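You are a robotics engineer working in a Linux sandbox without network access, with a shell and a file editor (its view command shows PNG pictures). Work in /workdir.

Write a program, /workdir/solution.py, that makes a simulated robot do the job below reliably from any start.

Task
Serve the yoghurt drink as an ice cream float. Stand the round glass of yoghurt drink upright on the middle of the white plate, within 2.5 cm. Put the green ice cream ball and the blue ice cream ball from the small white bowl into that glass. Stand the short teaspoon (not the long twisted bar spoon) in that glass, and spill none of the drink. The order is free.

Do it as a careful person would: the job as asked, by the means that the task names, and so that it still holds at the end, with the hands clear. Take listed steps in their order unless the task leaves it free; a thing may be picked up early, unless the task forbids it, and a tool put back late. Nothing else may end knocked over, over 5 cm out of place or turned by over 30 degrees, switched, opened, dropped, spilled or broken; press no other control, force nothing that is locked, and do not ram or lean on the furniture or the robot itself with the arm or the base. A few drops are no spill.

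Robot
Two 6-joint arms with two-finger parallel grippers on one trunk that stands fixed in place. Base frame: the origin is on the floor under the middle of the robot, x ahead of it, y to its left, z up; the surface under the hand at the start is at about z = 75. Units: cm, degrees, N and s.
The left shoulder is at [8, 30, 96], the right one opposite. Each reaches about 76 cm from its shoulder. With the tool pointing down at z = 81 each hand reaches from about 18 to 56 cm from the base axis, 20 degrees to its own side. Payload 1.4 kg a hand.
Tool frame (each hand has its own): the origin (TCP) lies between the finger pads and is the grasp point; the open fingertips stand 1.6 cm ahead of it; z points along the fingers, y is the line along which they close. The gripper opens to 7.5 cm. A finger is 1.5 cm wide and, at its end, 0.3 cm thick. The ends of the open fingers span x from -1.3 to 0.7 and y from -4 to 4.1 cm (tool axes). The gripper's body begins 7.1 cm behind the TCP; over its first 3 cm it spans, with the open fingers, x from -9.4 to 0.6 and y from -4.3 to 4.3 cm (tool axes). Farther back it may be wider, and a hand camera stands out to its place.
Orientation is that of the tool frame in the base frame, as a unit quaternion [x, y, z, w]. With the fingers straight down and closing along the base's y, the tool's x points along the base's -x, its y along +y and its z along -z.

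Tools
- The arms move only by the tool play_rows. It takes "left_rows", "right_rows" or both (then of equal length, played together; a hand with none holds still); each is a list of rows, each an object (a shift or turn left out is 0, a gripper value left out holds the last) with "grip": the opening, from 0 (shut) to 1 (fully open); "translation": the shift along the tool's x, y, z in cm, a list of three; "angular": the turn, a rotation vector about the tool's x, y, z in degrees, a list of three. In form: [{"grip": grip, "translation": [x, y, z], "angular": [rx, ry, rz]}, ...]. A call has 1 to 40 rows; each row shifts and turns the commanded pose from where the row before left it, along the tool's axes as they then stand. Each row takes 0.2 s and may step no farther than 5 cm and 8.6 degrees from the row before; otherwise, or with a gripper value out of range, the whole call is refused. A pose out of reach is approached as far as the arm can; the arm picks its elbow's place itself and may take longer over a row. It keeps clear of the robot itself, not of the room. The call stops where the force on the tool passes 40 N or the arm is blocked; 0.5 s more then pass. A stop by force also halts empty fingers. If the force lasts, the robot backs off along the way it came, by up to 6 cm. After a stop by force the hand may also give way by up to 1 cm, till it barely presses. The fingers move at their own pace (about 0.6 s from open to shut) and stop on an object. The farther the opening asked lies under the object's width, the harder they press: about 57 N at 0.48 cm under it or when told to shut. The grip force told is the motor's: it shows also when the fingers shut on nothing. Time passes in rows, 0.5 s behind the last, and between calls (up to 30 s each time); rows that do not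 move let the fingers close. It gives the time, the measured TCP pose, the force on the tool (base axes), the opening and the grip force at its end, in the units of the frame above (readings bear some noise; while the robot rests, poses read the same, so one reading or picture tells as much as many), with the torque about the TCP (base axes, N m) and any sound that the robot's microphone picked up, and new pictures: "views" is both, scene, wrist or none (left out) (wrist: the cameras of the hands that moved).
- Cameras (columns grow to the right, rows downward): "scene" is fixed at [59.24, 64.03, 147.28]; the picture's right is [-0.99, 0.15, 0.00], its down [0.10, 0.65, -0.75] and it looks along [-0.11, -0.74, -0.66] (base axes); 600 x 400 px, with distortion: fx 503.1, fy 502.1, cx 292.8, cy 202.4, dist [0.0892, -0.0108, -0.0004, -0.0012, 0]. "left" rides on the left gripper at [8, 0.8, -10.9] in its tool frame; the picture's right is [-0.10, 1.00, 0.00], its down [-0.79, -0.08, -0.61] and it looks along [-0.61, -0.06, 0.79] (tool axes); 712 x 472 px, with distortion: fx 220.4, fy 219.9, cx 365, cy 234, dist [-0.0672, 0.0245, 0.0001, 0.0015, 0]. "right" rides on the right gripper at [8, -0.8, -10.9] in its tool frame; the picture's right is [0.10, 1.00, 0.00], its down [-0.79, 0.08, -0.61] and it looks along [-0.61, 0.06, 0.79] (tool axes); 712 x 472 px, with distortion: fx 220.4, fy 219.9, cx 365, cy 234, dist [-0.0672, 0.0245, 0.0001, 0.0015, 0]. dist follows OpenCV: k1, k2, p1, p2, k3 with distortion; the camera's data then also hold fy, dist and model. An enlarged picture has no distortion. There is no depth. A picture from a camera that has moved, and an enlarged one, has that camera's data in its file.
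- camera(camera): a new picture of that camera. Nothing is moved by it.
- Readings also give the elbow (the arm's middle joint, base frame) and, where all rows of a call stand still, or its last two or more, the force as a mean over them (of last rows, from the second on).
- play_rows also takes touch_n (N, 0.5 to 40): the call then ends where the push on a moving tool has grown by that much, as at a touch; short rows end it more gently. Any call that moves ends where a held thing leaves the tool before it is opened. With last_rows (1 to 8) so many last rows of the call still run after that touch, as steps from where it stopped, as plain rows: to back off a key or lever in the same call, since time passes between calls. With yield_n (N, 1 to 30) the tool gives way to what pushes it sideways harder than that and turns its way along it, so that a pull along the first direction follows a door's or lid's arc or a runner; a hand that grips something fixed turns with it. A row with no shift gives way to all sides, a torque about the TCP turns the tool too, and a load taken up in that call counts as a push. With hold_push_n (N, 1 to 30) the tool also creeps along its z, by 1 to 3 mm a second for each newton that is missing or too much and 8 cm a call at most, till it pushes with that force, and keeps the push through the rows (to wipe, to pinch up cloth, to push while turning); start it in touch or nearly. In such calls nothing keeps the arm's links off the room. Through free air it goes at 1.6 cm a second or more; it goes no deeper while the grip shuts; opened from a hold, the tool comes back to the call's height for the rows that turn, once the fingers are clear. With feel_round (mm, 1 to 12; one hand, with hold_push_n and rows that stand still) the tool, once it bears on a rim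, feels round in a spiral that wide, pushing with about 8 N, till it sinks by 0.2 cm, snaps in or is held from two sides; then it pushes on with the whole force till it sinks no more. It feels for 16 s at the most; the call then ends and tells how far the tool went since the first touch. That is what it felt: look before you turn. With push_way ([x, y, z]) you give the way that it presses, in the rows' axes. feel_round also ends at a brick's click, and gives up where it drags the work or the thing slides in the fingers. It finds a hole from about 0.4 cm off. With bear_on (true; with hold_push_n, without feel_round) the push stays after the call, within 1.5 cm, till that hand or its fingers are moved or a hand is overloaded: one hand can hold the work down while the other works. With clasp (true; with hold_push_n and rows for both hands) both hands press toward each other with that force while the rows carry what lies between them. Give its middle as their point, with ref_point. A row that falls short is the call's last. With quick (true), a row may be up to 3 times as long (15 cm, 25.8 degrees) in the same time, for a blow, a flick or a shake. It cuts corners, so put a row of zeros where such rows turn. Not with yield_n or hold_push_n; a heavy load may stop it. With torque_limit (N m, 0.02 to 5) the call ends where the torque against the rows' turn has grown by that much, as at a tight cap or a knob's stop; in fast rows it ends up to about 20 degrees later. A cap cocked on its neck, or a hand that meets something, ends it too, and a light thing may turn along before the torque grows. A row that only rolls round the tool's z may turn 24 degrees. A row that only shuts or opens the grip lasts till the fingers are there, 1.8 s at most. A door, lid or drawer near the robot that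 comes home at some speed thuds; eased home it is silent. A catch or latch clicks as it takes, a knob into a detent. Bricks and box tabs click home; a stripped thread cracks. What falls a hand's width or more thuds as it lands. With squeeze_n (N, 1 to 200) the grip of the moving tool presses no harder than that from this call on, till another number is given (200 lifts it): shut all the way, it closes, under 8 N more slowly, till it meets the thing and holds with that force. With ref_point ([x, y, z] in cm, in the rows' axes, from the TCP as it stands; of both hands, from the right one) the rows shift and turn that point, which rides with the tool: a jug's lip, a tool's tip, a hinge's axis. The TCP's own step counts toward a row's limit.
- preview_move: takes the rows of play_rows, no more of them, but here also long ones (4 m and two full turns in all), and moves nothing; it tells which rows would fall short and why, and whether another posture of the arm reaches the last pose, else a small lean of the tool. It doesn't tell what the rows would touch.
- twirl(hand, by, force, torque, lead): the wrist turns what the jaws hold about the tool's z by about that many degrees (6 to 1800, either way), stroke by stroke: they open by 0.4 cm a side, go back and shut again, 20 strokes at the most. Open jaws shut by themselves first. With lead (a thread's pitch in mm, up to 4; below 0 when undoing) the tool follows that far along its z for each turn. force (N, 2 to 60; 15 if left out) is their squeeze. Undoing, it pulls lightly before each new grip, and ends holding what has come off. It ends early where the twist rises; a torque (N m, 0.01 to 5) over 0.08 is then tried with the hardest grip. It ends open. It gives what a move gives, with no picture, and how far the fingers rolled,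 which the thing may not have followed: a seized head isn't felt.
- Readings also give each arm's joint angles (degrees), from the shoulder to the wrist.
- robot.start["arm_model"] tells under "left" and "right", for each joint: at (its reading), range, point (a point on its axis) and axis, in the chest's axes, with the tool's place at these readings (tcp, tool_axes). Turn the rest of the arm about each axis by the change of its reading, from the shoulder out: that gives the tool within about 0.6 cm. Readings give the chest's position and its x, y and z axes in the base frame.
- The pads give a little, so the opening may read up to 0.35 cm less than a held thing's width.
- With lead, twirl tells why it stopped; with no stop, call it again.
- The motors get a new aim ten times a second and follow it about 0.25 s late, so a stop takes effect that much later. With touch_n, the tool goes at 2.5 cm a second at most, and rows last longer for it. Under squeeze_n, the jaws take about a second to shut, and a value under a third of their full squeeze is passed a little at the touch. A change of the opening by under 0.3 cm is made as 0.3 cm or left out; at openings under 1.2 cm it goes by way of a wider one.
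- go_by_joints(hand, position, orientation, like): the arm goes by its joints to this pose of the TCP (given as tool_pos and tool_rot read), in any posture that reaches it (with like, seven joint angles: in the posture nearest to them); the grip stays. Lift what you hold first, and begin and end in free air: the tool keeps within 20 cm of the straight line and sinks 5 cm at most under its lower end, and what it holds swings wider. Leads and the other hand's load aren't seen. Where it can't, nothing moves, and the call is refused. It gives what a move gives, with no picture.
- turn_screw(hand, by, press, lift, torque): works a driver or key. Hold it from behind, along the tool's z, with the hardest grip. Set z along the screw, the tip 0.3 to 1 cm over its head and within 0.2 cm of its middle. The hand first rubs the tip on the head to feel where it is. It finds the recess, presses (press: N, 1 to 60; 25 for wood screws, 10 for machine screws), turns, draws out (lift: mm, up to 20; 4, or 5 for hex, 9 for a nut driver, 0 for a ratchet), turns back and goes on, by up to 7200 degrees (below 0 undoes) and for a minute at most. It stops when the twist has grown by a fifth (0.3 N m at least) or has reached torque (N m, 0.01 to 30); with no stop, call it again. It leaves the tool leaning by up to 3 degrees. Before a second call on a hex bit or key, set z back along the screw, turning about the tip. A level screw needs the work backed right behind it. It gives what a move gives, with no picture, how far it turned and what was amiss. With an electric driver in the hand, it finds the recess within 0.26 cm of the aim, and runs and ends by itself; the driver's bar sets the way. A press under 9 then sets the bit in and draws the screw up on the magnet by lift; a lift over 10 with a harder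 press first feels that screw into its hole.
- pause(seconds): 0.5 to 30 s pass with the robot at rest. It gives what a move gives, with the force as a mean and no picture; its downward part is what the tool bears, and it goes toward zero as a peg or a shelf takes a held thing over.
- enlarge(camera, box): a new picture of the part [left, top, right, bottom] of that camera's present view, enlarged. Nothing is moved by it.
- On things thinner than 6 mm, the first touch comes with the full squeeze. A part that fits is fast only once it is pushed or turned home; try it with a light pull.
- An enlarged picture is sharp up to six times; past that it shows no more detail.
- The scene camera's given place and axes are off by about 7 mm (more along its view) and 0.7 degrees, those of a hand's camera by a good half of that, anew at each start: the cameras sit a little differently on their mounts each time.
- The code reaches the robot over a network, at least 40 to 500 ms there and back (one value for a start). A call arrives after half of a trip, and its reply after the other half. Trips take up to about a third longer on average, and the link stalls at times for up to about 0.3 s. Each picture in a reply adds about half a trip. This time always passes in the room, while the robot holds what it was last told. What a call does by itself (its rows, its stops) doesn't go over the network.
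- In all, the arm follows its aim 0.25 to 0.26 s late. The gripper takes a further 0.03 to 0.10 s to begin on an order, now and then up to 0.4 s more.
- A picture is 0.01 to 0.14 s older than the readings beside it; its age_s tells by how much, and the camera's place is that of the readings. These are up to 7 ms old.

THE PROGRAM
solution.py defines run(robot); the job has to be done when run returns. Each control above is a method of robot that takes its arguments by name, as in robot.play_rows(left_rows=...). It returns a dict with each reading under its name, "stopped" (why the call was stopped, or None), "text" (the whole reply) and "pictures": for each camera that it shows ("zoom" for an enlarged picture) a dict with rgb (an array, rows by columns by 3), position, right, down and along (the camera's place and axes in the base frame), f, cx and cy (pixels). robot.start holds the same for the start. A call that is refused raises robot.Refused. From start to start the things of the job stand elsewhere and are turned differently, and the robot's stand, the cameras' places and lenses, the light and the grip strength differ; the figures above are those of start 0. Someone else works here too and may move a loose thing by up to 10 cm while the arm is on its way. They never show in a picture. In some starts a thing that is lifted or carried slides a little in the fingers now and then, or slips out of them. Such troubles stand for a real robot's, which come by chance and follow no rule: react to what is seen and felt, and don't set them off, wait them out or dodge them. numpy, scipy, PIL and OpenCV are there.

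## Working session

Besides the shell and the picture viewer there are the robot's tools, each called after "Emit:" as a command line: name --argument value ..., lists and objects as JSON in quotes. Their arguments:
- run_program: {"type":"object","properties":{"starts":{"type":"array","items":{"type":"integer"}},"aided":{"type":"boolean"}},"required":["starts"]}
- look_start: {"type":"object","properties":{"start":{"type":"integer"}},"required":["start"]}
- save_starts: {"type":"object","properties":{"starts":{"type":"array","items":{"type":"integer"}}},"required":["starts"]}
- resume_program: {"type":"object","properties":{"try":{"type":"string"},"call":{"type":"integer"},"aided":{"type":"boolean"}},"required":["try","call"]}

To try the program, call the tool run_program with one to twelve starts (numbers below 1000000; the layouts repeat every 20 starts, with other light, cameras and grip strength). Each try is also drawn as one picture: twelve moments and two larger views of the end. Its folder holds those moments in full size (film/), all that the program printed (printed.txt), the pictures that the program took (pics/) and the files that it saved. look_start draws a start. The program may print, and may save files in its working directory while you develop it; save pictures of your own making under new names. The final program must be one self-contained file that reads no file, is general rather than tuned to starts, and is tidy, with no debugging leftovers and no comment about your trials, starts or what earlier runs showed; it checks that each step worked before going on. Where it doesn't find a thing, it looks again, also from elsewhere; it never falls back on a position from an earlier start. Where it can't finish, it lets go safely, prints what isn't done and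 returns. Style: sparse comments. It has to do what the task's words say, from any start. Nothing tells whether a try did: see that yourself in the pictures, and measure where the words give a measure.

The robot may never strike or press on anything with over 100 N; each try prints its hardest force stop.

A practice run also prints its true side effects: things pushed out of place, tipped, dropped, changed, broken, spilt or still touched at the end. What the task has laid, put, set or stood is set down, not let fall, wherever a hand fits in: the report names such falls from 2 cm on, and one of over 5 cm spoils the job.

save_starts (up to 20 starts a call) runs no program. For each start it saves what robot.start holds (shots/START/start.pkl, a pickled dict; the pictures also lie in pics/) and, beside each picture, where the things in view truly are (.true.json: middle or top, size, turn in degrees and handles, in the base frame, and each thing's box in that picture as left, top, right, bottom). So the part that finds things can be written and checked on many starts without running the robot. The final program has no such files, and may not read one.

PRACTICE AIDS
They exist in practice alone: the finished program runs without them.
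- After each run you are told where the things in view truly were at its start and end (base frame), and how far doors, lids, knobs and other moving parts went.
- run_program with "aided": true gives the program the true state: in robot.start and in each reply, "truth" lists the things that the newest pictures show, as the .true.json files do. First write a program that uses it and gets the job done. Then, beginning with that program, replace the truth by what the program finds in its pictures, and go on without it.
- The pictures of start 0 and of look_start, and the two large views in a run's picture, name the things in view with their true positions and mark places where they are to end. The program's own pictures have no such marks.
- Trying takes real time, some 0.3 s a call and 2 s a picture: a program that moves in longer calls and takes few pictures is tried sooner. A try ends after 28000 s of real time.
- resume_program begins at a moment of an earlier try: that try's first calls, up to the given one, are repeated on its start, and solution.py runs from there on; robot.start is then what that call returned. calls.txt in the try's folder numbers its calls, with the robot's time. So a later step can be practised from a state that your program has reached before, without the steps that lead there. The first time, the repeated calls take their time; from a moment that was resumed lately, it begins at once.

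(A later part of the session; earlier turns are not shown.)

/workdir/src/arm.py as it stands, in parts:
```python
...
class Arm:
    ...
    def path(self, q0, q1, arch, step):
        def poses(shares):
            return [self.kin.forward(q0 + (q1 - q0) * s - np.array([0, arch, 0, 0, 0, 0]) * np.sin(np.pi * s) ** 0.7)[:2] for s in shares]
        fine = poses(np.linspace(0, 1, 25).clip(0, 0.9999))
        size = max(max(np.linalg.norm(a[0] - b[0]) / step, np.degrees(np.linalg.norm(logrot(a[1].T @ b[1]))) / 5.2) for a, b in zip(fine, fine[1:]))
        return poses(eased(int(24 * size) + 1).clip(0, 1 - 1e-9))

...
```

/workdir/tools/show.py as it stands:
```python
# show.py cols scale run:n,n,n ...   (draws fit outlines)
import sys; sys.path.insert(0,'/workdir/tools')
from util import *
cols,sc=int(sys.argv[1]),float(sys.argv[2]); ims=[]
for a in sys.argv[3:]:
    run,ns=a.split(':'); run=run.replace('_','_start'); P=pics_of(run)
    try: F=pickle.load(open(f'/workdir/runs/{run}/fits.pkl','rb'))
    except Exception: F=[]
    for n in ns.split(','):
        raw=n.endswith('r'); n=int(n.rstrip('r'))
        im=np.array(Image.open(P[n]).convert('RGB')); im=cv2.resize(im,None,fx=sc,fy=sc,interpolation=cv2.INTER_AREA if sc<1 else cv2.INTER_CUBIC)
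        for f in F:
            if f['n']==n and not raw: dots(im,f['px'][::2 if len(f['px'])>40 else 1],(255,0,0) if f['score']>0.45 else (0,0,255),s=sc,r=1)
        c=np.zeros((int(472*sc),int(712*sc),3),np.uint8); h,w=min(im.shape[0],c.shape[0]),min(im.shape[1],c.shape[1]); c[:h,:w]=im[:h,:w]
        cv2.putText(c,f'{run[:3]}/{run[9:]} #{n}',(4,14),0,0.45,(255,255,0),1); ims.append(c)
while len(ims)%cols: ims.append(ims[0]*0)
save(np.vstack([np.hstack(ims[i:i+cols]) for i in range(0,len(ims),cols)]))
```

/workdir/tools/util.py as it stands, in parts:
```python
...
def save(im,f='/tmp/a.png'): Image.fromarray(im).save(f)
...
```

```bash
cd /workdir && ls runs/052_start151; grep -n "^ *\. 18 " runs/052_start151/moves.txt | cut -c1-900; sed -n 15,24p runs/052_start151/calls.txt | cut -c1-300; cat src/dev.py
```

```text
calls.txt
clutter558.pkl
clutter562.pkl
clutter566.pkl
clutter570.pkl
clutter574.pkl
clutter578.pkl
clutter582.pkl
film
film.png
fits.pkl
moves.txt
pics
printed.txt
solution.py
24:    . 18 r n=4 p=[ 68.82 -10.56  84.94] lag=[-1.43 -0.26 -2.48] [-0.9  4.1  0.4] F=[4.9, 1.4, -1.3] w=7.49 0.1 stopped in row 4 (right hand): the force on the tool passed its limit at 40 N (the readings are from after the stop); the commanded pose is now the measured one ['stops so far: 1, the hardest at 40 N', 'stopped in row 4 (right hand): the force on the tool passed its limit at 40 N (the readings are from after the stop); the commanded pose is now the measured one']
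15 25.0 s play_rows
16 26.9 s play_rows
17 28.1 s play_rows
18 29.9 s play_rows
19 31.5 s pause
20 33.6 s play_rows
21 33.7 s camera
22 37.5 s play_rows
23 38.8 s play_rows
24 40.7 s play_rows


import time, pickle
np.set_printoptions(precision=2, suppress=True, linewidth=200)
TRUTH, SPY, FITS = {}, [], []
NAMES = {'plate': 'side plate', 'bowl': 'small bowl', 'glass': 'round glass', 'spoon': 'teaspoon', 'green': 'green ice cream ball', 'blue': 'blue ice cream ball'}
MOVES = open('moves.txt', 'w')


class Spy:
    def __init__(self, robot):
        self.robot, self.start, self.Refused, self.n, self.t, self.spent = robot, robot.start, robot.Refused, 0, 0, {}
        self.t0 = time.time()
        self.note(robot.start)
        SPY.append(self)

    def note(self, r):
        for t in r.get('truth', []):
            TRUTH[t['name']] = t
        self.t = r.get('time', self.t)
        return r

    def __getattr__(self, name):
        def call(**kw):
            t0 = time.time()
            r = self.note(getattr(self.robot, name)(**kw))
            self.n += 1
            a = self.spent.setdefault(name, [0, 0]); a[0] += 1; a[1] += time.time() - t0
            return r
        return call

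    def done(self):
        log('spent', {k: (v[0], round(v[1])) for k, v in self.spent.items()}, round(time.time() - self.t0))


def log(*a):
    line = f'[{SPY[0].n} {SPY[0].t:.0f}s] ' + ' '.join(str(x) for x in a)
    MOVES.write(line + '\n'); MOVES.flush()
    if a[0] in ('spent',):
        print(line)


def rel(name, p):
    t = TRUTH.get(NAMES[name])
    if not t:
        return ''
    c = np.array(t['centre'], float)
    if name not in ('green', 'blue'):
        c[2] = t['foot_top_z'][0]
    return 'd=' + str(np.array(p) - c[:len(p)])


def log_truth(name):
    t = TRUTH.get(NAMES[name])
    if t:
        log('   TRUE', name, t['centre'], 'yaw', t['yaw'], 'tilt', t['tilt'], t['foot_top_z'])


def log_move(arm, r, p, R, n):
    extra = [l[:160] for l in r['text'].split('\n') if not l.startswith(('time', 'left_', 'right_', 'chest')) and 'allow a turn' not in l]
    MOVES.write(f"    . {SPY[0].n} {arm.side[0]} n={n} p={arm.p} lag={arm.p - p} {np.degrees(logrot(arm.R @ R.T)).round(1)} F={r[arm.side + '_wrist_force']} w={arm.width} {r[arm.side + '_finger_force']} {r['stopped'] or ''} {extra or ''}\n")


def keep(look, **kw):
    FITS.append(dict(n=SPY[0].n, tcp=look.tcp, tool=look.tool, p=look.p, R=look.R, width=look.width, open=np.packbits(look.open), shape=look.open.shape, truth={k: TRUTH.get(v) for k, v in NAMES.items()}, **kw))
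    pickle.dump(FITS, open('fits.pkl', 'wb'))


def log_fit(look, name, foot, tilt, score, value=None):
    log('fit', name, foot, 'tilt', np.degrees(tilt).round(1), 'score', round(score, 2), '' if value is None else round(value, 2), rel(name, foot), 'tcp', look.tcp)
    keep(look, name=name, foot=foot, tilt=tilt, score=score, px=look.debug[0][0][look.debug[0][3]])


def log_spoon(look, c, h, score):
    t = TRUTH.get('teaspoon')
    log('fit spoon', c, round(h), 'score', round(score, 2), rel('spoon', c), round((h - t['yaw'] + 180) % 360 - 180) if t else '', 'tcp', look.tcp)
    keep(look, name='spoon', foot=c, tilt=(0, 0), heading=h, score=score, px=look.project(spoon_points(c + 0.7 * UP, rotvec(np.radians(h) * UP)[:, 0])))


def log_clutter(room):
    pickle.dump(room.clutter, open(f'clutter{SPY[0].n}.pkl', 'wb'))
```

```bash
cd /workdir && grep -h "stopped in row\|stopped" runs/0[3-5]*/moves.txt | sed -e 's/.*stopped/stopped/' | sed -e 's/[0-9]\+\(\.[0-9]*\)\?/N/g' | sort | uniq -c | sort -rn | cut -c1-500 | head -20
```

```text
     35 stopped in row N (left hand): the held thing left the tool; the commanded pose is now the measured one']
     18 stopped in row N (left hand): the held thing left the tool; the commanded pose is now the measured one
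      9 stopped in row N (right hand): the held thing left the tool; the commanded pose is now the measured one']
      7 stopped in row N (right hand): the held thing left the tool; the commanded pose is now the measured one
      2 stopped in row N (left hand): the force on the tool passed its limit at N N (the readings are from after the stop); the commanded pose is now the measured one']
      1 stopped in row N (right hand): the force on the tool passed its limit at N N (the readings are from after the stop); the commanded pose is now the measured one']
```

```bash
cd /workdir && ls runs/052_start151/pics | head -12; python3 tools/show.py 2 1.2 052_151:12,14,21,25; cat runs/052_start151/printed.txt | head -20; cat src/base.py | sed -n 1,112p
```

```text
000_left.json
000_left.png
000_right.json
000_right.png
000_scene.json
000_scene.png
004_scene.json
004_scene.png
008_right.json
008_right.png
010_right.json
010_right.png
trying again: the glass was missed
the right arm halted: stopped in row 4 (right hand): the force on the tool passed its limit at 40 N (the readings are from after the stop); the commanded pose is now the measured one
trying again: the right hand met something
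trying again: the right hand met something
trying again: the right hand met something
trying again: the right hand met something
trying again: the right hand met something
trying again: the right hand met something
the green ball is not there yet: a place is out of reach
the green ball is not there yet: a place is out of reach
the green ball is not there yet: a place is out of reach
the blue ball is not there yet: a place is out of reach
the blue ball is not there yet: a place is out of reach
the blue ball is not there yet: a place is out of reach
the green ball is not there yet: a place is out of reach
the green ball is not there yet: a place is out of reach
the green ball is not there yet: a place is out of reach
the blue ball is not there yet: a place is out of reach
the blue ball is not there yet: a place is out of reach
the blue ball is not there yet: a place is out of reach
"""Serves the yoghurt drink as an ice cream float: the glass onto the plate, then both balls and the teaspoon into it.

Things are found in the pictures by their shape and colour, and measured anew by the hand's camera as it closes in.
Lengths are in cm, in the base frame.
"""
import contextlib
import copy
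import functools
import itertools
from typing import NamedTuple

import numpy as np
import cv2
from scipy.ndimage import distance_transform_edt, map_coordinates
from scipy.spatial.transform import Rotation as Rot

UP = np.array([0.0, 0.0, 1.0])


def unit(v):
    v = np.asarray(v, float)
    return v / np.linalg.norm(v, axis=-1, keepdims=True)


def rotvec(v):
    return Rot.from_rotvec(v).as_matrix()


def logrot(R):
    return Rot.from_matrix(R).as_rotvec()


def tool_frame(yaw, pitch, roll=0.0):
    """Fingers down, pitched outward by pitch toward the heading yaw, then rolled about them."""
    down = np.diag([-1.0, 1.0, -1.0])
    return Rot.from_euler('ZY', [yaw, -pitch], degrees=True).as_matrix() @ down @ rotvec([0, 0, np.radians(roll)])


class View:
    def __init__(self, pic):
        self.rgb = np.asarray(pic['rgb'])
        self.p = np.array(pic['position'], float)
        u, _, vt = np.linalg.svd(np.array([pic['right'], pic['down'], pic['along']], float).T)
        self.R = u @ vt
        self.K = np.array([[pic['f'], 0, pic['cx']], [0, pic.get('fy', pic['f']), pic['cy']], [0, 0, 1]], float)
        self.dist = np.array(pic.get('dist', np.zeros(5)), float)
        self.open = np.ones(self.rgb.shape[:2], bool)

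    def project(self, pts):
        c = (np.asarray(pts, float) - self.p) @ self.R
        z = np.maximum(c[..., 2], 1e-3)
        x, y = c[..., 0] / z, c[..., 1] / z
        k1, k2, p1, p2, k3 = self.dist
        r2 = x * x + y * y
        g = 1 + r2 * (k1 + r2 * (k2 + r2 * k3))
        xd = x * g + 2 * p1 * x * y + p2 * (r2 + 2 * x * x)
        yd = y * g + p1 * (r2 + 2 * y * y) + 2 * p2 * x * y
        return np.stack([self.K[0, 0] * xd + self.K[0, 2], self.K[1, 1] * yd + self.K[1, 2]], -1)

    def sees(self, pts, margin=0):
        c = (np.asarray(pts, float) - self.p) @ self.R
        px, (h, w) = self.project(pts), self.rgb.shape[:2]
        ahead = c[..., 2] > 0.35 * np.linalg.norm(c, axis=-1)
        inside = np.all((px >= margin) & (px <= np.array([w, h]) - 1 - margin), axis=-1)
        return ahead & inside & self.open[px[..., 1].clip(0, h - 1).astype(int), px[..., 0].clip(0, w - 1).astype(int)]

    def rays(self, px):
        px = np.asarray(px, float)
        n = cv2.undistortPointsIter(px.reshape(-1, 1, 2), self.K, self.dist, None, None, (cv2.TERM_CRITERIA_COUNT, 20, 0))
        d = np.c_[n.reshape(-1, 2), np.ones(len(n))] @ self.R.T
        return unit(d).reshape(px.shape[:-1] + (3,))

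    def on_plane(self, px, z):
        d = self.rays(px)
        return self.p + d * ((z - self.p[2]) / d[..., 2])[..., None]


class Kinematics:
    def __init__(self, model, chest_pos, chest_axes):
        C, c = np.array(chest_axes, float).T, np.array(chest_pos, float)
        self.live = [i for i, a in enumerate(model['axis']) if np.linalg.norm(a) > 0.5]
        self.at = np.array(model['at'])[self.live]
        self.range = np.array(model['range'])[self.live]
        self.point = np.array(model['point'])[self.live] @ C.T + c
        self.axis = unit(np.array(model['axis'])[self.live] @ C.T)
        self.tcp = C @ np.array(model['tcp']) + c
        u, _, vt = np.linalg.svd(C @ np.array(model['tool_axes']).T)
        self.R0 = u @ vt

    def forward(self, q):
        R, t = np.eye(3), np.zeros(3)
        points, axes = [], []
        turns = rotvec(self.axis * np.radians(q - self.at)[:, None])
        for p, a, Q in zip(self.point, self.axis, turns):
            points.append(R @ p + t)
            axes.append(R @ a)
            t = t + R @ (p - Q @ p)
            R = R @ Q
        return R @ self.tcp + t, R @ self.R0, np.array(points), np.array(axes)

    def inverse(self, p, R, q0, margin=2.0):
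        lo, hi = self.range[:, 0] + margin, self.range[:, 1] - margin
        q = np.clip(q0, lo, hi)
        for _ in range(40):
            pp, RR, pts, ax = self.forward(q)
            e = np.r_[p - pp, 20 * logrot(R @ RR.T)]
            if np.linalg.norm(e) < 0.02:
                break
            J = np.r_[np.cross(ax, pp - pts).T, 20 * ax.T]
            dq = np.degrees(np.linalg.solve(J.T @ J + 1.0 * np.eye(len(q)), J.T @ e))
            q = np.clip(q + dq * min(1, 25 / np.abs(dq).max()), lo, hi)
        return q, float(np.linalg.norm(e))
```

View /tmp/a.png

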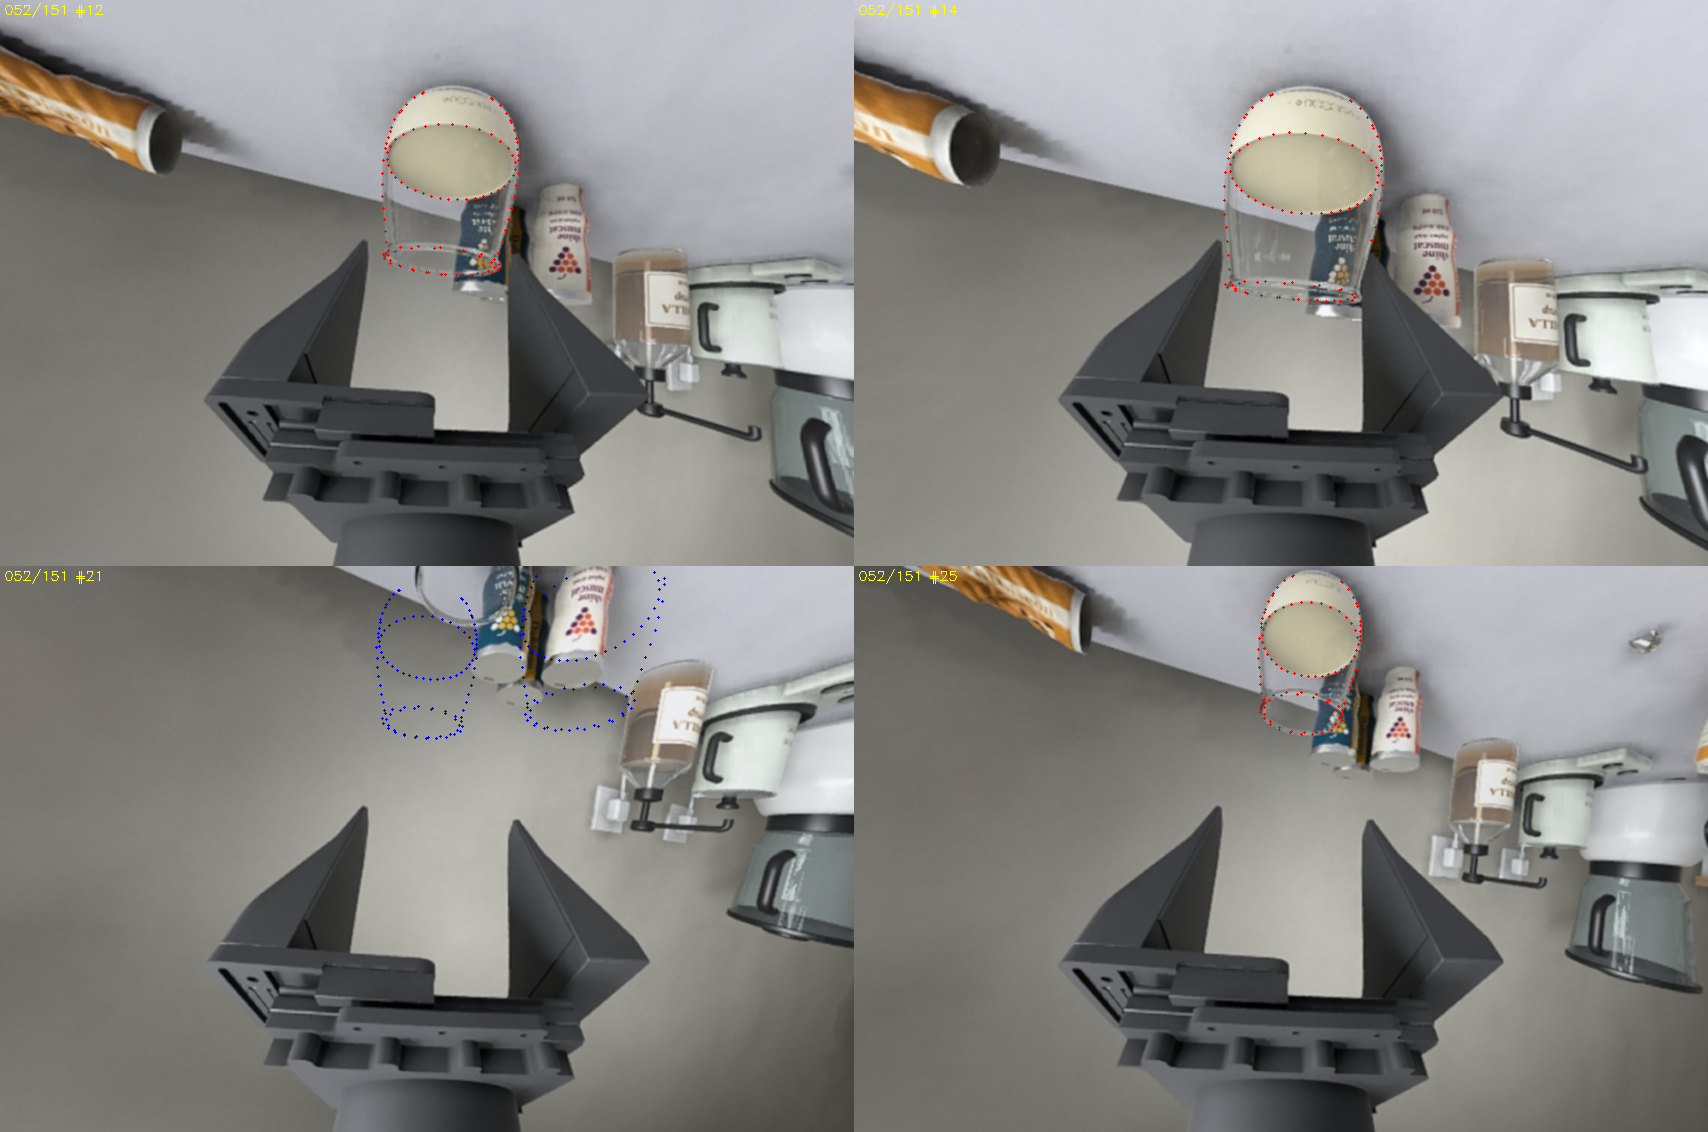

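```bash
cd /workdir && ls runs/052_start151/pics | sed -n 12,30p; cat runs/052_start151/pics/023_right.json; echo; cat runs/052_start151/pics/027_right.json; cat tools/show.py; cat tools/resume.sh; cat src/e11.py
```

```text
010_right.png
013_right.json
013_right.png
015_right.json
015_right.png
017_right.json
017_right.png
026_right.json
026_right.png
031_right.json
031_right.png
036_right.json
036_right.png
041_right.json
041_right.png
046_right.json
046_right.png
051_right.json
051_right.png

# show.py cols scale run:n,n,n ...   (draws fit outlines)
import sys; sys.path.insert(0,'/workdir/tools')
from util import *
cols,sc=int(sys.argv[1]),float(sys.argv[2]); ims=[]
for a in sys.argv[3:]:
    run,ns=a.split(':'); run=run.replace('_','_start'); P=pics_of(run)
    try: F=pickle.load(open(f'/workdir/runs/{run}/fits.pkl','rb'))
    except Exception: F=[]
    for n in ns.split(','):
        raw=n.endswith('r'); n=int(n.rstrip('r'))
        im=np.array(Image.open(P[n]).convert('RGB')); im=cv2.resize(im,None,fx=sc,fy=sc,interpolation=cv2.INTER_AREA if sc<1 else cv2.INTER_CUBIC)
        for f in F:
            if f['n']==n and not raw: dots(im,f['px'][::2 if len(f['px'])>40 else 1],(255,0,0) if f['score']>0.45 else (0,0,255),s=sc,r=1)
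        c=np.zeros((int(472*sc),int(712*sc),3),np.uint8); h,w=min(im.shape[0],c.shape[0]),min(im.shape[1],c.shape[1]); c[:h,:w]=im[:h,:w]
        cv2.putText(c,f'{run[:3]}/{run[9:]} #{n}',(4,14),0,0.45,(255,255,0),1); ims.append(c)
while len(ims)%cols: ims.append(ims[0]*0)
save(np.vstack([np.hstack(ims[i:i+cols]) for i in range(0,len(ims),cols)]))
#!/bin/bash
# resume.sh start plate bowl seen : dev build with the saved start embedded
cd /workdir/src
{ cat base.py find.py fit.py see.py arm.py room.py dev.py job.py
python3 - <<P
import pickle,zlib,base64
s=pickle.load(open('/workdir/shots/$1/start.pkl','rb'))
s={k:v for k,v in s.items() if k!='truth'}
print('import zlib, base64')
print('START = pickle.loads(zlib.decompress(base64.b64decode(%r)))'%base64.b64encode(zlib.compress(pickle.dumps(s))))
print('PLATE, BOWL, SEEN = ($2), ($3), ($4)')
P
cat e11.py; } > ../solution.py
ls -la ../solution.py


def run(robot):
    now = robot.start
    robot = Spy(robot)
    robot.start = START
    job = Job(robot)
    for arm in job.arms:
        arm.read(now)
        arm.aim, arm.aim_R = arm.p, arm.R
    job.arms[0].parked = True
    job.room.at = {'plate': np.r_[PLATE, 75.], 'glass': np.r_[PLATE, 75.6], 'bowl': np.r_[BOWL, 75.]}
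    job.done, job.brought = {'glass', 'green', 'blue'}, {'glass', 'green', 'blue'}
    job.last_seen['spoon'] = np.r_[SEEN, 75.]
    job.survey = job.arms[1].rise
    print(job.serve())
    robot.done()cat: runs/052_start151/pics/023_right.json: No such file or directory
cat: runs/052_start151/pics/027_right.json: No such file or directory
```

```bash
cd /workdir && cat runs/052_start151/pics/026_right.json; echo; cat runs/052_start151/pics/031_right.json; echo; cat > solution.py <<'E'
import numpy as np
from scipy.spatial.transform import Rotation as Rot
np.set_printoptions(precision=2, suppress=True, linewidth=200)
def show(tag, r):
    print(tag, r['time'], r['right_tool_pos'], Rot.from_quat(r['right_tool_rot']).as_matrix()[:,2], r['right_joint angles'], r['right_elbow'], r['right_wrist_force'], r['stopped'] if 'stopped' in r else '')
def run(robot):
    show('start', robot.start)
    for k in range(3):
        show('pause', robot.pause(seconds=0.5))
    r = robot.play_rows(right_rows=[{}]*2); show('still', r)
    R = Rot.from_quat(r['right_tool_rot']).as_matrix()
    r = robot.play_rows(right_rows=[{'translation': (R.T@np.array([-1.3,-0.4,1.5])).tolist()}]*6, views='wrist'); show('back', r)
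    r = robot.pause(seconds=0.5); show('pause', r)
    robot.camera(camera='right')
    try:
        r2 = robot.go_by_joints(hand='right', position=r['right_tool_pos'], orientation=r['right_tool_rot'], like=r['right_joint angles']); show('joints', r2); print(r2['text'][-400:])
    except robot.Refused as e:
        print('refused', e)
    r = robot.pause(seconds=0.5); show('pause', r)
    print(robot.preview_move(right_rows=[{'translation':[0,0,30]}])['text'])
E
```

```text
{"position": [48.48, -17.59, 94.61], "right": [-0.349, 0.9336, -0.0807], "down": [-0.0742, 0.0583, 0.9955], "along": [0.9342, 0.3534, 0.0489], "f": 220.4, "cx": 365.0, "cy": 234.0, "fy": 219.9, "dist": [-0.0672, 0.0245, 0.0001, 0.0015, 0], "model": "radial", "age_s": 0.044}
{"position": [48.68, -17.61, 94.93], "right": [-0.3466, 0.9343, -0.0832], "down": [-0.0942, 0.0537, 0.9941], "along": [0.9333, 0.3524, 0.0693], "f": 220.4, "cx": 365.0, "cy": 234.0, "fy": 219.9, "dist": [-0.0672, 0.0245, 0.0001, 0.0015, 0], "model": "radial", "age_s": 0.041}
```

Emit:
resume_program --try "052_start151" --call 18

```text
start 151: the program ran to its end; ended at 39 s after 10 calls; force stops 1, the hardest at 40 N; side effects: none; picture: runs/053_start151/film.png
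truly, at the start (base frame, cm): round glass middle [70.2, -10.9, 79.6], turned -90.0 degrees; side plate middle [34.0, -10.0, 76.0], turned -90.0 degrees; green ice cream ball middle [33.0, -31.0, 76.7], turned -90.0 degrees; blue ice cream ball middle [35.0, -27.0, 76.7], turned -90.0 degrees; teaspoon middle [21.8, -1.6, 75.7], turned -85.0 degrees; small bowl middle [34.0, -29.0, 77.3], turned -90.0 degrees; mug middle [42.0, 29.5, 79.7], turned 110.0 degrees; paper straw middle [42.3, 48.1, 85.8], turned -84.0 degrees; tall glass middle [44.0, 40.0, 82.5], turned -90.0 degrees; paper straw middle [43.5, 48.5, 85.8], turned -50.0 degrees; paper straw middle [44.3, 49.1, 85.8], turned -37.0 degrees; paper straw middle [44.7, 49.8, 85.8], turned -26.0 degrees; paper straw middle [39.5, 53.0, 85.8], turned 145.0 degrees; paper straw middle [45.0, 50.7, 85.8], turned -14.0 degrees; paper straw middle [40.2, 53.6, 85.8], turned 134.0 degrees; paper straw middle [44.8, 52.1, 85.8], turned 15.0 degrees
truly, at the end (base frame, cm): round glass middle [70.2, -11.0, 79.6], turned -91.0 degrees; side plate middle [34.0, -10.0, 76.0], turned -90.0 degrees; green ice cream ball middle [33.0, -31.0, 76.7], turned -90.0 degrees; blue ice cream ball middle [35.0, -27.0, 76.7], turned -90.0 degrees; teaspoon middle [21.8, -1.6, 75.7], turned -85.0 degrees; glass top [70.2, -11.0, 75.4], turned -91.0 degrees; foil lid of the dark blue yoghurt bottle middle [75.9, -4.8, 84.6]; foil lid of the white yoghurt bottle middle [72.9, 1.0, 84.6]; dark blue yoghurt bottle middle [75.6, -4.8, 79.9], turned 99.0 degrees; white yoghurt bottle middle [72.6, 0.9, 79.9], turned 110.0 degrees; paper straw middle [39.5, 53.0, 85.8], turned 145.0 degrees; foil lid of the frosted yoghurt bottle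 middle [78.9, -0.1, 84.6]; paper straw middle [40.2, 53.6, 85.8], turned 134.0 degrees; paper straw middle [42.3, 48.1, 85.8], turned -84.0 degrees; frosted yoghurt bottle middle [78.6, -0.2, 79.9], turned 100.0 degrees; paper straw middle [43.5, 48.5, 85.8], turned -50.0 degrees
truly, parts that move: kitchen scale tare button slides from 0 (shut) to 2 (open) mm: -0 at the start, -0 to -0 on the way, -0 at the end
start 29.9 [68.83, -10.55, 84.95] [ 0.66  0.22 -0.72] [17.0, 72.1, 0.0, 28.9, 35.2, 89.2, -0.3] [31.89, -22.09, 104.1] [5.3, 0.7, -2.1] stopped in row 4 (right hand): the force on the tool passed its limit at 40 N (the readings are from after the stop); the commanded pose is now the measured one
pause 31.0 [68.9, -10.55, 84.57] [ 0.66  0.21 -0.72] [17.0, 72.5, 0.0, 28.9, 34.8, 89.2, -0.3] [32.0, -22.0, 103.93] [7.1, 2.3, -2.6] None
pause 32.0 [68.9, -10.55, 84.59] [ 0.66  0.21 -0.72] [17.0, 72.5, 0.0, 28.9, 34.8, 89.2, -0.3] [32.0, -22.0, 103.93] [7.2, 2.4, -1.6] None
pause 33.1 [68.91, -10.55, 84.61] [ 0.66  0.21 -0.72] [17.0, 72.5, 0.0, 28.9, 34.8, 89.2, -0.3] [32.0, -22.0, 103.93] [6.9, 3.0, -2.5] None
still 34.1 [68.91, -10.55, 84.62] [ 0.66  0.21 -0.72] [17.0, 72.5, 0.0, 28.9, 34.8, 89.2, -0.3] [32.0, -22.0, 104.0] [7.4, 2.8, -1.6] None
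back 35.8 [61.07, -12.99, 94.64] [ 0.67  0.22 -0.71] [17.0, 39.4, 0.0, 67.8, 28.3, 89.3, -0.3] [23.9, -24.5, 116.41] [13.0, 4.6, 2.8] None
pause 36.9 [61.41, -12.82, 94.44] [ 0.67  0.22 -0.7 ] [17.0, 39.8, 0.0, 67.9, 27.1, 89.3, -0.3] [24.1, -24.51, 116.31] [11.7, 3.5, 2.4] None
joints 37.8 [61.9, -12.71, 95.57] [ 0.69  0.22 -0.68] [17.0, 39.5, 0.0, 66.8, 26.9, 89.3, -0.3] [23.99, -24.49, 116.42] [-1.1, 0.7, 1.6] None
ht_tool_rot: [-0.14, 0.907, 0.063, 0.392]
right_wrist_force: [-1.1, 0.7, 1.6]
right_ft_torque: [0.01, -0.03, -0.02]
right_gripper_width: 7.49
right_finger_force: 0.0
right_joint angles: [17.0, 39.5, 0.0, 66.8, 26.9, 89.3, -0.3]
right_elbow: [23.99, -24.49, 116.42]
chest position: [0.01, 0.0, 95.99]
chest axes: [[1.0, 0.0, 0.0], [0.0, 1.0, 0.0], [0.0, 0.0, 1.0]]
stops so far: 1, the hardest at 40 N
pause 38.9 [61.71, -12.71, 95.21] [ 0.69  0.22 -0.69] [17.1, 39.5, 0.0, 67.3, 26.9, 89.3, -0.3] [23.99, -24.49, 116.42] [2.7, 0.9, 1.8] None
right hand would fall short: row 1 (row 1: the arm is stretched; short by 17.8 cm and 0.0 degrees; no clear posture reaches the last pose from here)
```

```bash
cd /workdir && ls runs/053_start151/pics; python3 - <<'E'
import sys; sys.path.insert(0,'tools')
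from util import *
import glob
fs=sorted(glob.glob('runs/053_start151/pics/*right.png'))[-2:]+['runs/052_start151/pics/026_right.png','runs/052_start151/pics/031_right.png']
ims=[np.array(Image.open(f).convert('RGB')) for f in fs]
print(fs)
save(np.vstack([np.hstack(ims[:2]),np.hstack(ims[2:])]))
E
cat tools/util.py | head -40
```

```text
029_right.json
029_right.png
032_right.json
032_right.png
['runs/053_start151/pics/029_right.png', 'runs/053_start151/pics/032_right.png', 'runs/052_start151/pics/026_right.png', 'runs/052_start151/pics/031_right.png']
import sys,json,pickle,glob,os
sys.path.insert(0,'/workdir/src')
import numpy as np,cv2
from PIL import Image
from base import *
np.set_printoptions(precision=2,suppress=True,linewidth=180)
def loadpic(f):
    f=f[:-4] if f.endswith('.png') else f
    d=json.load(open(f+'.json')); d['rgb']=np.array(Image.open(f+'.png').convert('RGB')); return d
def load(f): return View(loadpic(f))
def draw(im,px,col=(255,0,0),s=1,closed=False):
    px=(np.asarray(px)+0.5)*s-0.5
    cv2.polylines(im,[np.round(px*16).astype(np.int32).reshape(-1,1,2)],closed,col,1,cv2.LINE_AA,4)
def dots(im,px,col=(255,0,0),s=1,r=1):
    for p in np.asarray(px).reshape(-1,2):
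        p=(p+0.5)*s-0.5
        if np.all(np.abs(p)<1e5): cv2.circle(im,(int(round(p[0])),int(round(p[1]))),r,col,-1)
def big(im,s): return cv2.resize(im,None,fx=s,fy=s,interpolation=cv2.INTER_CUBIC)
def save(im,f='/tmp/a.png'): Image.fromarray(im).save(f)
def circ(c,r,n=90):
    a=np.linspace(0,2*np.pi,n); return np.c_[c[0]+r*np.cos(a),c[1]+r*np.sin(a),np.full(n,c[2])]
def mods(*names):
    G=globals()
    for n in names: exec(compile(open(f'/workdir/src/{n}.py').read(),f'/workdir/src/{n}.py','exec'),G)
    sys._getframe(1).f_globals.update({k:v for k,v in G.items() if not k.startswith('__')})
def truth(s):
    T={}
    for c in ('scene','left','right'):
        for t in json.load(open(f'/workdir/shots/{s}/pics/000_{c}.true.json'))['things']: T.setdefault(t['name'],t)
    return T
def pics_of(run):
    d=glob.glob(f'/workdir/runs/{run}')[0]
    ns=[int(l.split()[0].rstrip(':.')) for l in open(d+'/calls.txt') if l[:1].strip().isdigit() or l.strip()[:1].isdigit() if 'camera' in l or 'enlarge' in l]
    fs=sorted(f for f in glob.glob(d+'/pics/*.png') if not os.path.basename(f).startswith('000'))
    return dict(zip(ns,fs))
def look_of(run,n):
    run=run.replace('_','_start') if 'start' not in run else run
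    F=[f for f in pickle.load(open(f'/workdir/runs/{run}/fits.pkl','rb')) if f['n']==n]; f=F[0]
    L=Look.__new__(Look); View.__init__(L,loadpic(pics_of(run)[n]))
    L.p,L.R,L.tool,L.tcp,L.width=f['p'],f['R'],f['tool'],f['tcp'],f['width']
```

View /tmp/a.png

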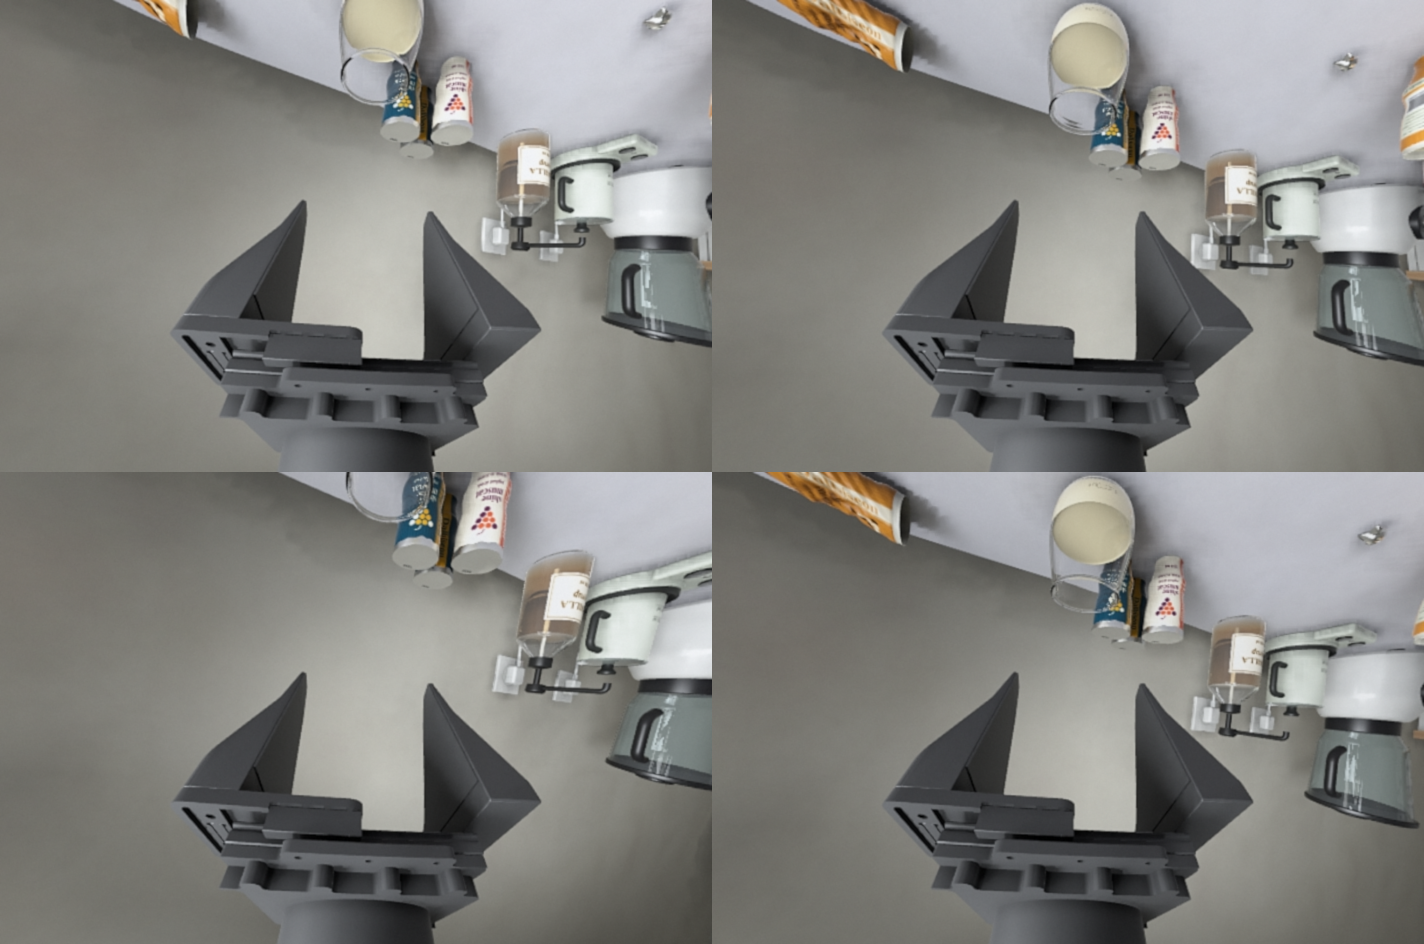

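```bash
cd /workdir && cat > solution.py <<'E'
import numpy as np, time
from scipy.spatial.transform import Rotation as Rot
np.set_printoptions(precision=2, suppress=True, linewidth=200)
def show(tag, r):
    print(tag, r['time'], r['right_tool_pos'], Rot.from_quat(r['right_tool_rot']).as_matrix()[:,2], r['right_joint angles'], r['right_wrist_force'], r['stopped'] if 'stopped' in r else '')
def run(robot):
    r = robot.start
    show('start', r)
    R = Rot.from_quat(r['right_tool_rot']).as_matrix()
    r = robot.play_rows(right_rows=[{'translation': (R.T@np.array([-1.3,-0.4,1.5])).tolist()}]*6); show('back', r)
    for k in range(6):
        c = robot.camera(camera='right'); p = c['pictures']['right']
        print('cam', c.get('time'), np.array(p['position']), np.array(p['along']), p.get('age_s'))
    show('pause', robot.pause(seconds=0.5))
    r = robot.play_rows(right_rows=[{'translation': (R.T@np.array([0.7,0.2,-1.0])).tolist()}]*6); show('fore', r)
    for k in range(3):
        c = robot.camera(camera='right'); p = c['pictures']['right']
        print('cam', c.get('time'), np.array(p['position']), np.array(p['along']), p.get('age_s'))
    show('pause', robot.pause(seconds=0.5))
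E
```

```text
(no output)
```

Emit:
resume_program --try "052_start151" --call 13

```text
start 151: the program ran to its end; ended at 30 s after 13 calls; force stops 0; side effects: none; picture: runs/054_start151/film.png
truly, at the start (base frame, cm): round glass middle [70.2, -10.9, 79.6], turned -90.0 degrees; side plate middle [34.0, -10.0, 76.0], turned -90.0 degrees; green ice cream ball middle [33.0, -31.0, 76.7], turned -90.0 degrees; blue ice cream ball middle [35.0, -27.0, 76.7], turned -90.0 degrees; teaspoon middle [21.8, -1.6, 75.7], turned -85.0 degrees; small bowl middle [34.0, -29.0, 77.3], turned -90.0 degrees; mug middle [42.0, 29.5, 79.7], turned 110.0 degrees; paper straw middle [42.3, 48.1, 85.8], turned -84.0 degrees; tall glass middle [44.0, 40.0, 82.5], turned -90.0 degrees; paper straw middle [43.5, 48.5, 85.8], turned -50.0 degrees; paper straw middle [44.3, 49.1, 85.8], turned -37.0 degrees; paper straw middle [44.7, 49.8, 85.8], turned -26.0 degrees; paper straw middle [39.5, 53.0, 85.8], turned 145.0 degrees; paper straw middle [45.0, 50.7, 85.8], turned -14.0 degrees; paper straw middle [40.2, 53.6, 85.8], turned 134.0 degrees; paper straw middle [44.8, 52.1, 85.8], turned 15.0 degrees
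truly, at the end (base frame, cm): round glass middle [70.2, -10.9, 79.6], turned -91.0 degrees; side plate middle [34.0, -10.0, 76.0], turned -90.0 degrees; green ice cream ball middle [33.0, -31.0, 76.7], turned -90.0 degrees; blue ice cream ball middle [35.0, -27.0, 76.7], turned -90.0 degrees; teaspoon middle [21.8, -1.6, 75.7], turned -85.0 degrees; glass top [70.2, -10.9, 75.4], turned -91.0 degrees; foil lid of the dark blue yoghurt bottle middle [75.9, -4.8, 84.6]; dark blue yoghurt bottle middle [75.6, -4.8, 79.9], turned 99.0 degrees; foil lid of the white yoghurt bottle middle [72.9, 1.0, 84.6]; white yoghurt bottle middle [72.6, 0.9, 79.9], turned 110.0 degrees; foil lid of the frosted yoghurt bottle middle [78.9, -0.1, 84.6]; frosted yoghurt bottle middle [78.6, -0.2, 79.9], turned 100.0 degrees; paper straw middle [39.5, 53.0, 85.8], turned 145.0 degrees; paper straw middle [40.2, 53.6, 85.8], turned 134.0 degrees; paper straw middle [42.3, 48.1, 85.8], turned -84.0 degrees; paper straw middle [43.5, 48.5, 85.8], turned -50.0 degrees
truly, parts that move: kitchen scale tare button slides from 0 (shut) to 2 (open) mm: -0 at the start, -0 to -0 on the way, -0 at the end
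start 23.5 [69.84, -10.31, 85.21] [ 0.72  0.23 -0.65] [17.0, 67.2, 0.0, 41.0, 22.6, 89.4, -0.3] [-13.1, -4.9, -0.6] None
back 25.2 [62.04, -12.69, 92.86] [ 0.7   0.22 -0.68] [17.0, 40.3, 0.0, 71.8, 20.8, 89.4, -0.2] [12.3, 3.4, 0.7] None
cam None [ 49.47 -17.33  94.46] [ 0.93  0.36 -0.09] 0.02
cam None [ 49.67 -17.3   94.69] [ 0.93  0.36 -0.08] 0.03
cam None [ 49.69 -17.33  94.64] [ 0.93  0.36 -0.08] 0.041
cam None [ 49.6  -17.37  94.52] [ 0.93  0.36 -0.08] 0.041
cam None [ 49.48 -17.4   94.35] [ 0.93  0.36 -0.09] 0.051
cam None [ 49.48 -17.4   94.35] [ 0.93  0.36 -0.09] 0.052
pause 26.9 [62.07, -12.64, 92.86] [ 0.7   0.22 -0.68] [17.1, 40.3, 0.0, 71.9, 20.6, 89.5, -0.2] [8.3, 2.2, 1.1] None
fore 28.7 [66.04, -11.5, 87.92] [ 0.71  0.23 -0.66] [17.0, 52.7, 0.0, 62.0, 16.8, 89.4, -0.2] [-10.5, -3.5, -0.4] None
cam None [ 53.39 -16.26  89.12] [ 0.93  0.36 -0.07] 0.047
cam None [ 53.39 -16.26  89.12] [ 0.93  0.36 -0.07] 0.047
cam None [ 53.39 -16.26  89.13] [ 0.93  0.36 -0.07] 0.047
pause 30.0 [66.04, -11.5, 87.94] [ 0.71  0.23 -0.66] [17.0, 52.7, 0.0, 62.0, 16.8, 89.4, -0.2] [-7.3, -2.2, 0.5] None
```

```bash
cd /workdir && python3 - <<'E'
import sys; sys.path.insert(0,'tools')
from util import *
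import glob
fs=sorted(glob.glob('runs/054_start151/pics/*right.png'))[-9:]
ims=[cv2.resize(np.array(Image.open(f).convert('RGB')),None,fx=.6,fy=.6,interpolation=cv2.INTER_AREA) for f in fs]
save(np.vstack([np.hstack(ims[i:i+3]) for i in (0,3,6)]))
E
```

```text
(no output)
```

View /tmp/a.png

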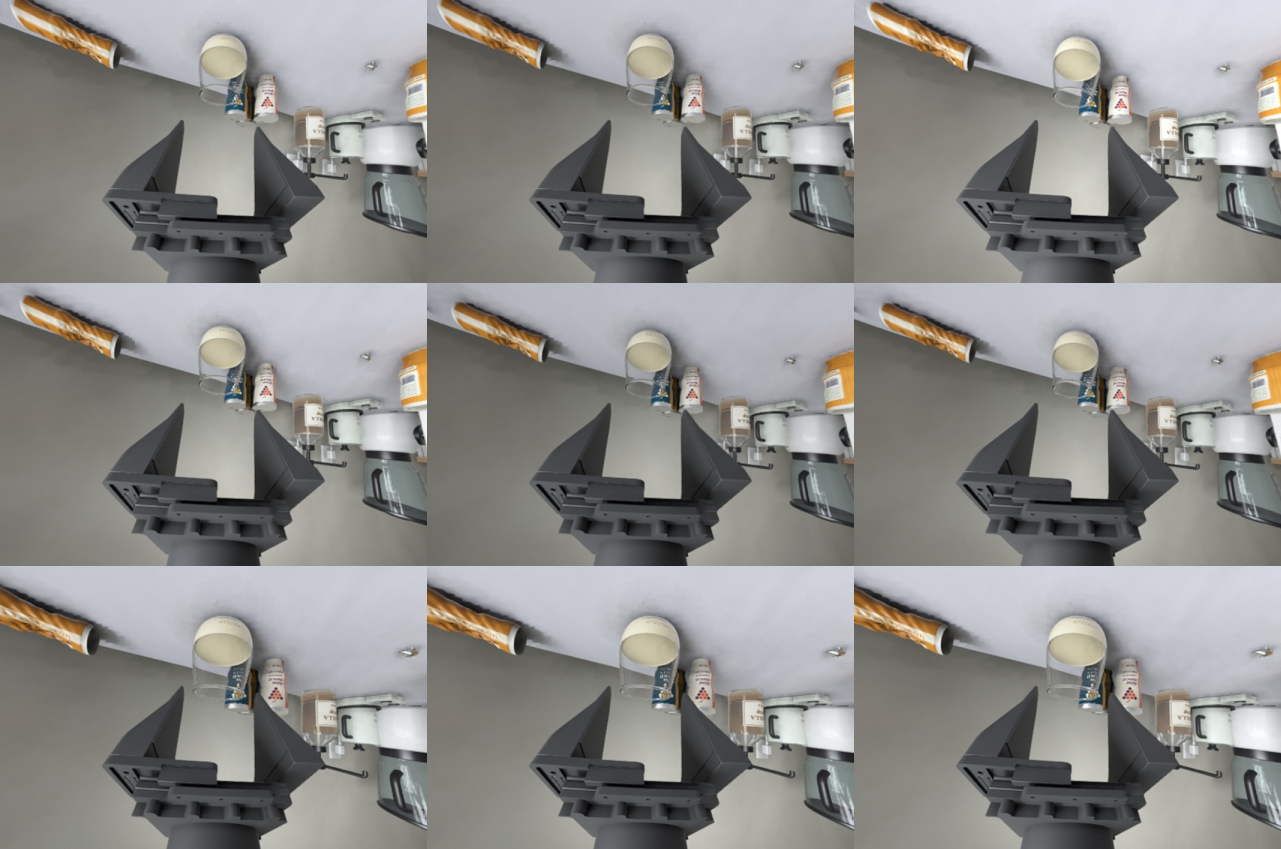

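```bash
cd /workdir && cat > solution.py <<'E'
import numpy as np, time
from scipy.spatial.transform import Rotation as Rot
np.set_printoptions(precision=2, suppress=True, linewidth=200)
def show(tag, r):
    print(tag, r['time'], r['right_tool_pos'], Rot.from_quat(r['right_tool_rot']).as_matrix()[:,2], r['right_joint angles'], r['right_wrist_force'], r['stopped'] if 'stopped' in r else '')
def run(robot):
    r = robot.start
    show('start', r)
    for k in range(9):
        c = robot.camera(camera='right'); p = c['pictures']['right']
        print('cam', np.array(p['position']), np.array(p['along']), p.get('age_s'))
    for k in range(5):
        show('pause', robot.pause(seconds=0.5))
    robot.camera(camera='scene')
E
```

```text
(no output)
```

Emit:
resume_program --try "052_start151" --call 15

```text
start 151: the program ran to its end; ended at 31 s after 15 calls; force stops 0; side effects: none; picture: runs/055_start151/film.png
truly, at the start (base frame, cm): round glass middle [70.2, -10.9, 79.6], turned -90.0 degrees; side plate middle [34.0, -10.0, 76.0], turned -90.0 degrees; green ice cream ball middle [33.0, -31.0, 76.7], turned -90.0 degrees; blue ice cream ball middle [35.0, -27.0, 76.7], turned -90.0 degrees; teaspoon middle [21.8, -1.6, 75.7], turned -85.0 degrees; small bowl middle [34.0, -29.0, 77.3], turned -90.0 degrees; mug middle [42.0, 29.5, 79.7], turned 110.0 degrees; paper straw middle [42.3, 48.1, 85.8], turned -84.0 degrees; tall glass middle [44.0, 40.0, 82.5], turned -90.0 degrees; paper straw middle [43.5, 48.5, 85.8], turned -50.0 degrees; paper straw middle [44.3, 49.1, 85.8], turned -37.0 degrees; paper straw middle [44.7, 49.8, 85.8], turned -26.0 degrees; paper straw middle [39.5, 53.0, 85.8], turned 145.0 degrees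; paper straw middle [45.0, 50.7, 85.8], turned -14.0 degrees; paper straw middle [40.2, 53.6, 85.8], turned 134.0 degrees; paper straw middle [44.8, 52.1, 85.8], turned 15.0 degrees
truly, at the end (base frame, cm): round glass middle [70.2, -10.9, 79.6], turned -91.0 degrees; side plate middle [34.0, -10.0, 76.0], turned -90.0 degrees; green ice cream ball middle [33.0, -31.0, 76.7], turned -90.0 degrees; blue ice cream ball middle [35.0, -27.0, 76.7], turned -90.0 degrees; teaspoon middle [21.8, -1.6, 75.7], turned -85.0 degrees; glass top [70.2, -10.9, 75.4], turned -91.0 degrees; foil lid of the dark blue yoghurt bottle middle [75.9, -4.8, 84.6]; dark blue yoghurt bottle middle [75.6, -4.8, 79.9], turned 99.0 degrees; foil lid of the white yoghurt bottle middle [72.9, 1.0, 84.6]; white yoghurt bottle middle [72.6, 0.9, 79.9], turned 110.0 degrees; frosted yoghurt bottle middle [78.6, -0.2, 79.9], turned 100.0 degrees; foil lid of the frosted yoghurt bottle middle [78.9, -0.1, 84.6]; paper straw middle [39.5, 53.0, 85.8], turned 145.0 degrees; paper straw middle [40.2, 53.6, 85.8], turned 134.0 degrees; paper straw middle [42.3, 48.1, 85.8], turned -84.0 degrees; squeezed yoghurt bottle middle [78.2, -33.9, 76.9], turned 170.0 degrees
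start 25.0 [70.74, -10.0, 85.81] [ 0.73  0.24 -0.64] [17.0, 69.9, 0.0, 35.1, 24.5, 89.2, -0.2] [-17.0, -6.0, 0.6] None
cam [ 58.04 -14.83  86.33] [ 0.93  0.36 -0.04] 0.036
cam [ 57.85 -14.82  86.03] [ 0.93  0.36 -0.05] 0.023
cam [ 57.62 -14.88  85.82] [ 0.93  0.36 -0.06] 0.023
cam [ 57.63 -14.89  85.91] [ 0.93  0.36 -0.06] 0.034
cam [ 57.72 -14.86  86.03] [ 0.93  0.36 -0.06] 0.034
cam [ 57.73 -14.85  86.03] [ 0.93  0.36 -0.06] 0.044
cam [ 57.73 -14.85  86.03] [ 0.93  0.36 -0.06] 0.045
cam [ 57.73 -14.85  86.03] [ 0.93  0.36 -0.06] 0.032
cam [ 57.73 -14.85  86.03] [ 0.93  0.36 -0.06] 0.032
pause 27.0 [70.36, -10.04, 85.01] [ 0.72  0.23 -0.65] [17.0, 70.5, 0.0, 35.0, 25.4, 89.2, -0.1] [-13.5, -4.2, 0.2] None
pause 28.1 [70.36, -10.04, 85.01] [ 0.72  0.23 -0.65] [17.0, 70.5, 0.0, 35.0, 25.4, 89.2, -0.1] [-13.1, -3.7, -0.3] None
pause 29.1 [70.37, -10.04, 85.02] [ 0.72  0.23 -0.65] [17.0, 70.5, 0.0, 35.0, 25.4, 89.2, -0.1] [-12.2, -4.5, -0.1] None
pause 30.2 [70.37, -10.04, 85.02] [ 0.72  0.23 -0.65] [17.0, 70.5, 0.0, 35.0, 25.4, 89.2, -0.1] [-12.7, -4.0, 0.5] None
pause 31.3 [70.38, -10.04, 85.02] [ 0.72  0.23 -0.65] [17.0, 70.5, 0.0, 34.9, 25.4, 89.2, -0.1] [-12.6, -4.4, -0.5] None
```

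```bash
cd /workdir && python3 - <<'E'
import sys; sys.path.insert(0,'tools')
from util import *
import glob
fs=sorted(glob.glob('runs/055_start151/pics/*right.png'))[-9:]
ims=[cv2.resize(np.array(Image.open(f).convert('RGB')),None,fx=.6,fy=.6,interpolation=cv2.INTER_AREA) for f in fs]
save(np.vstack([np.hstack(ims[i:i+3]) for i in (0,3,6)]))
E
```

```text
(no output)
```

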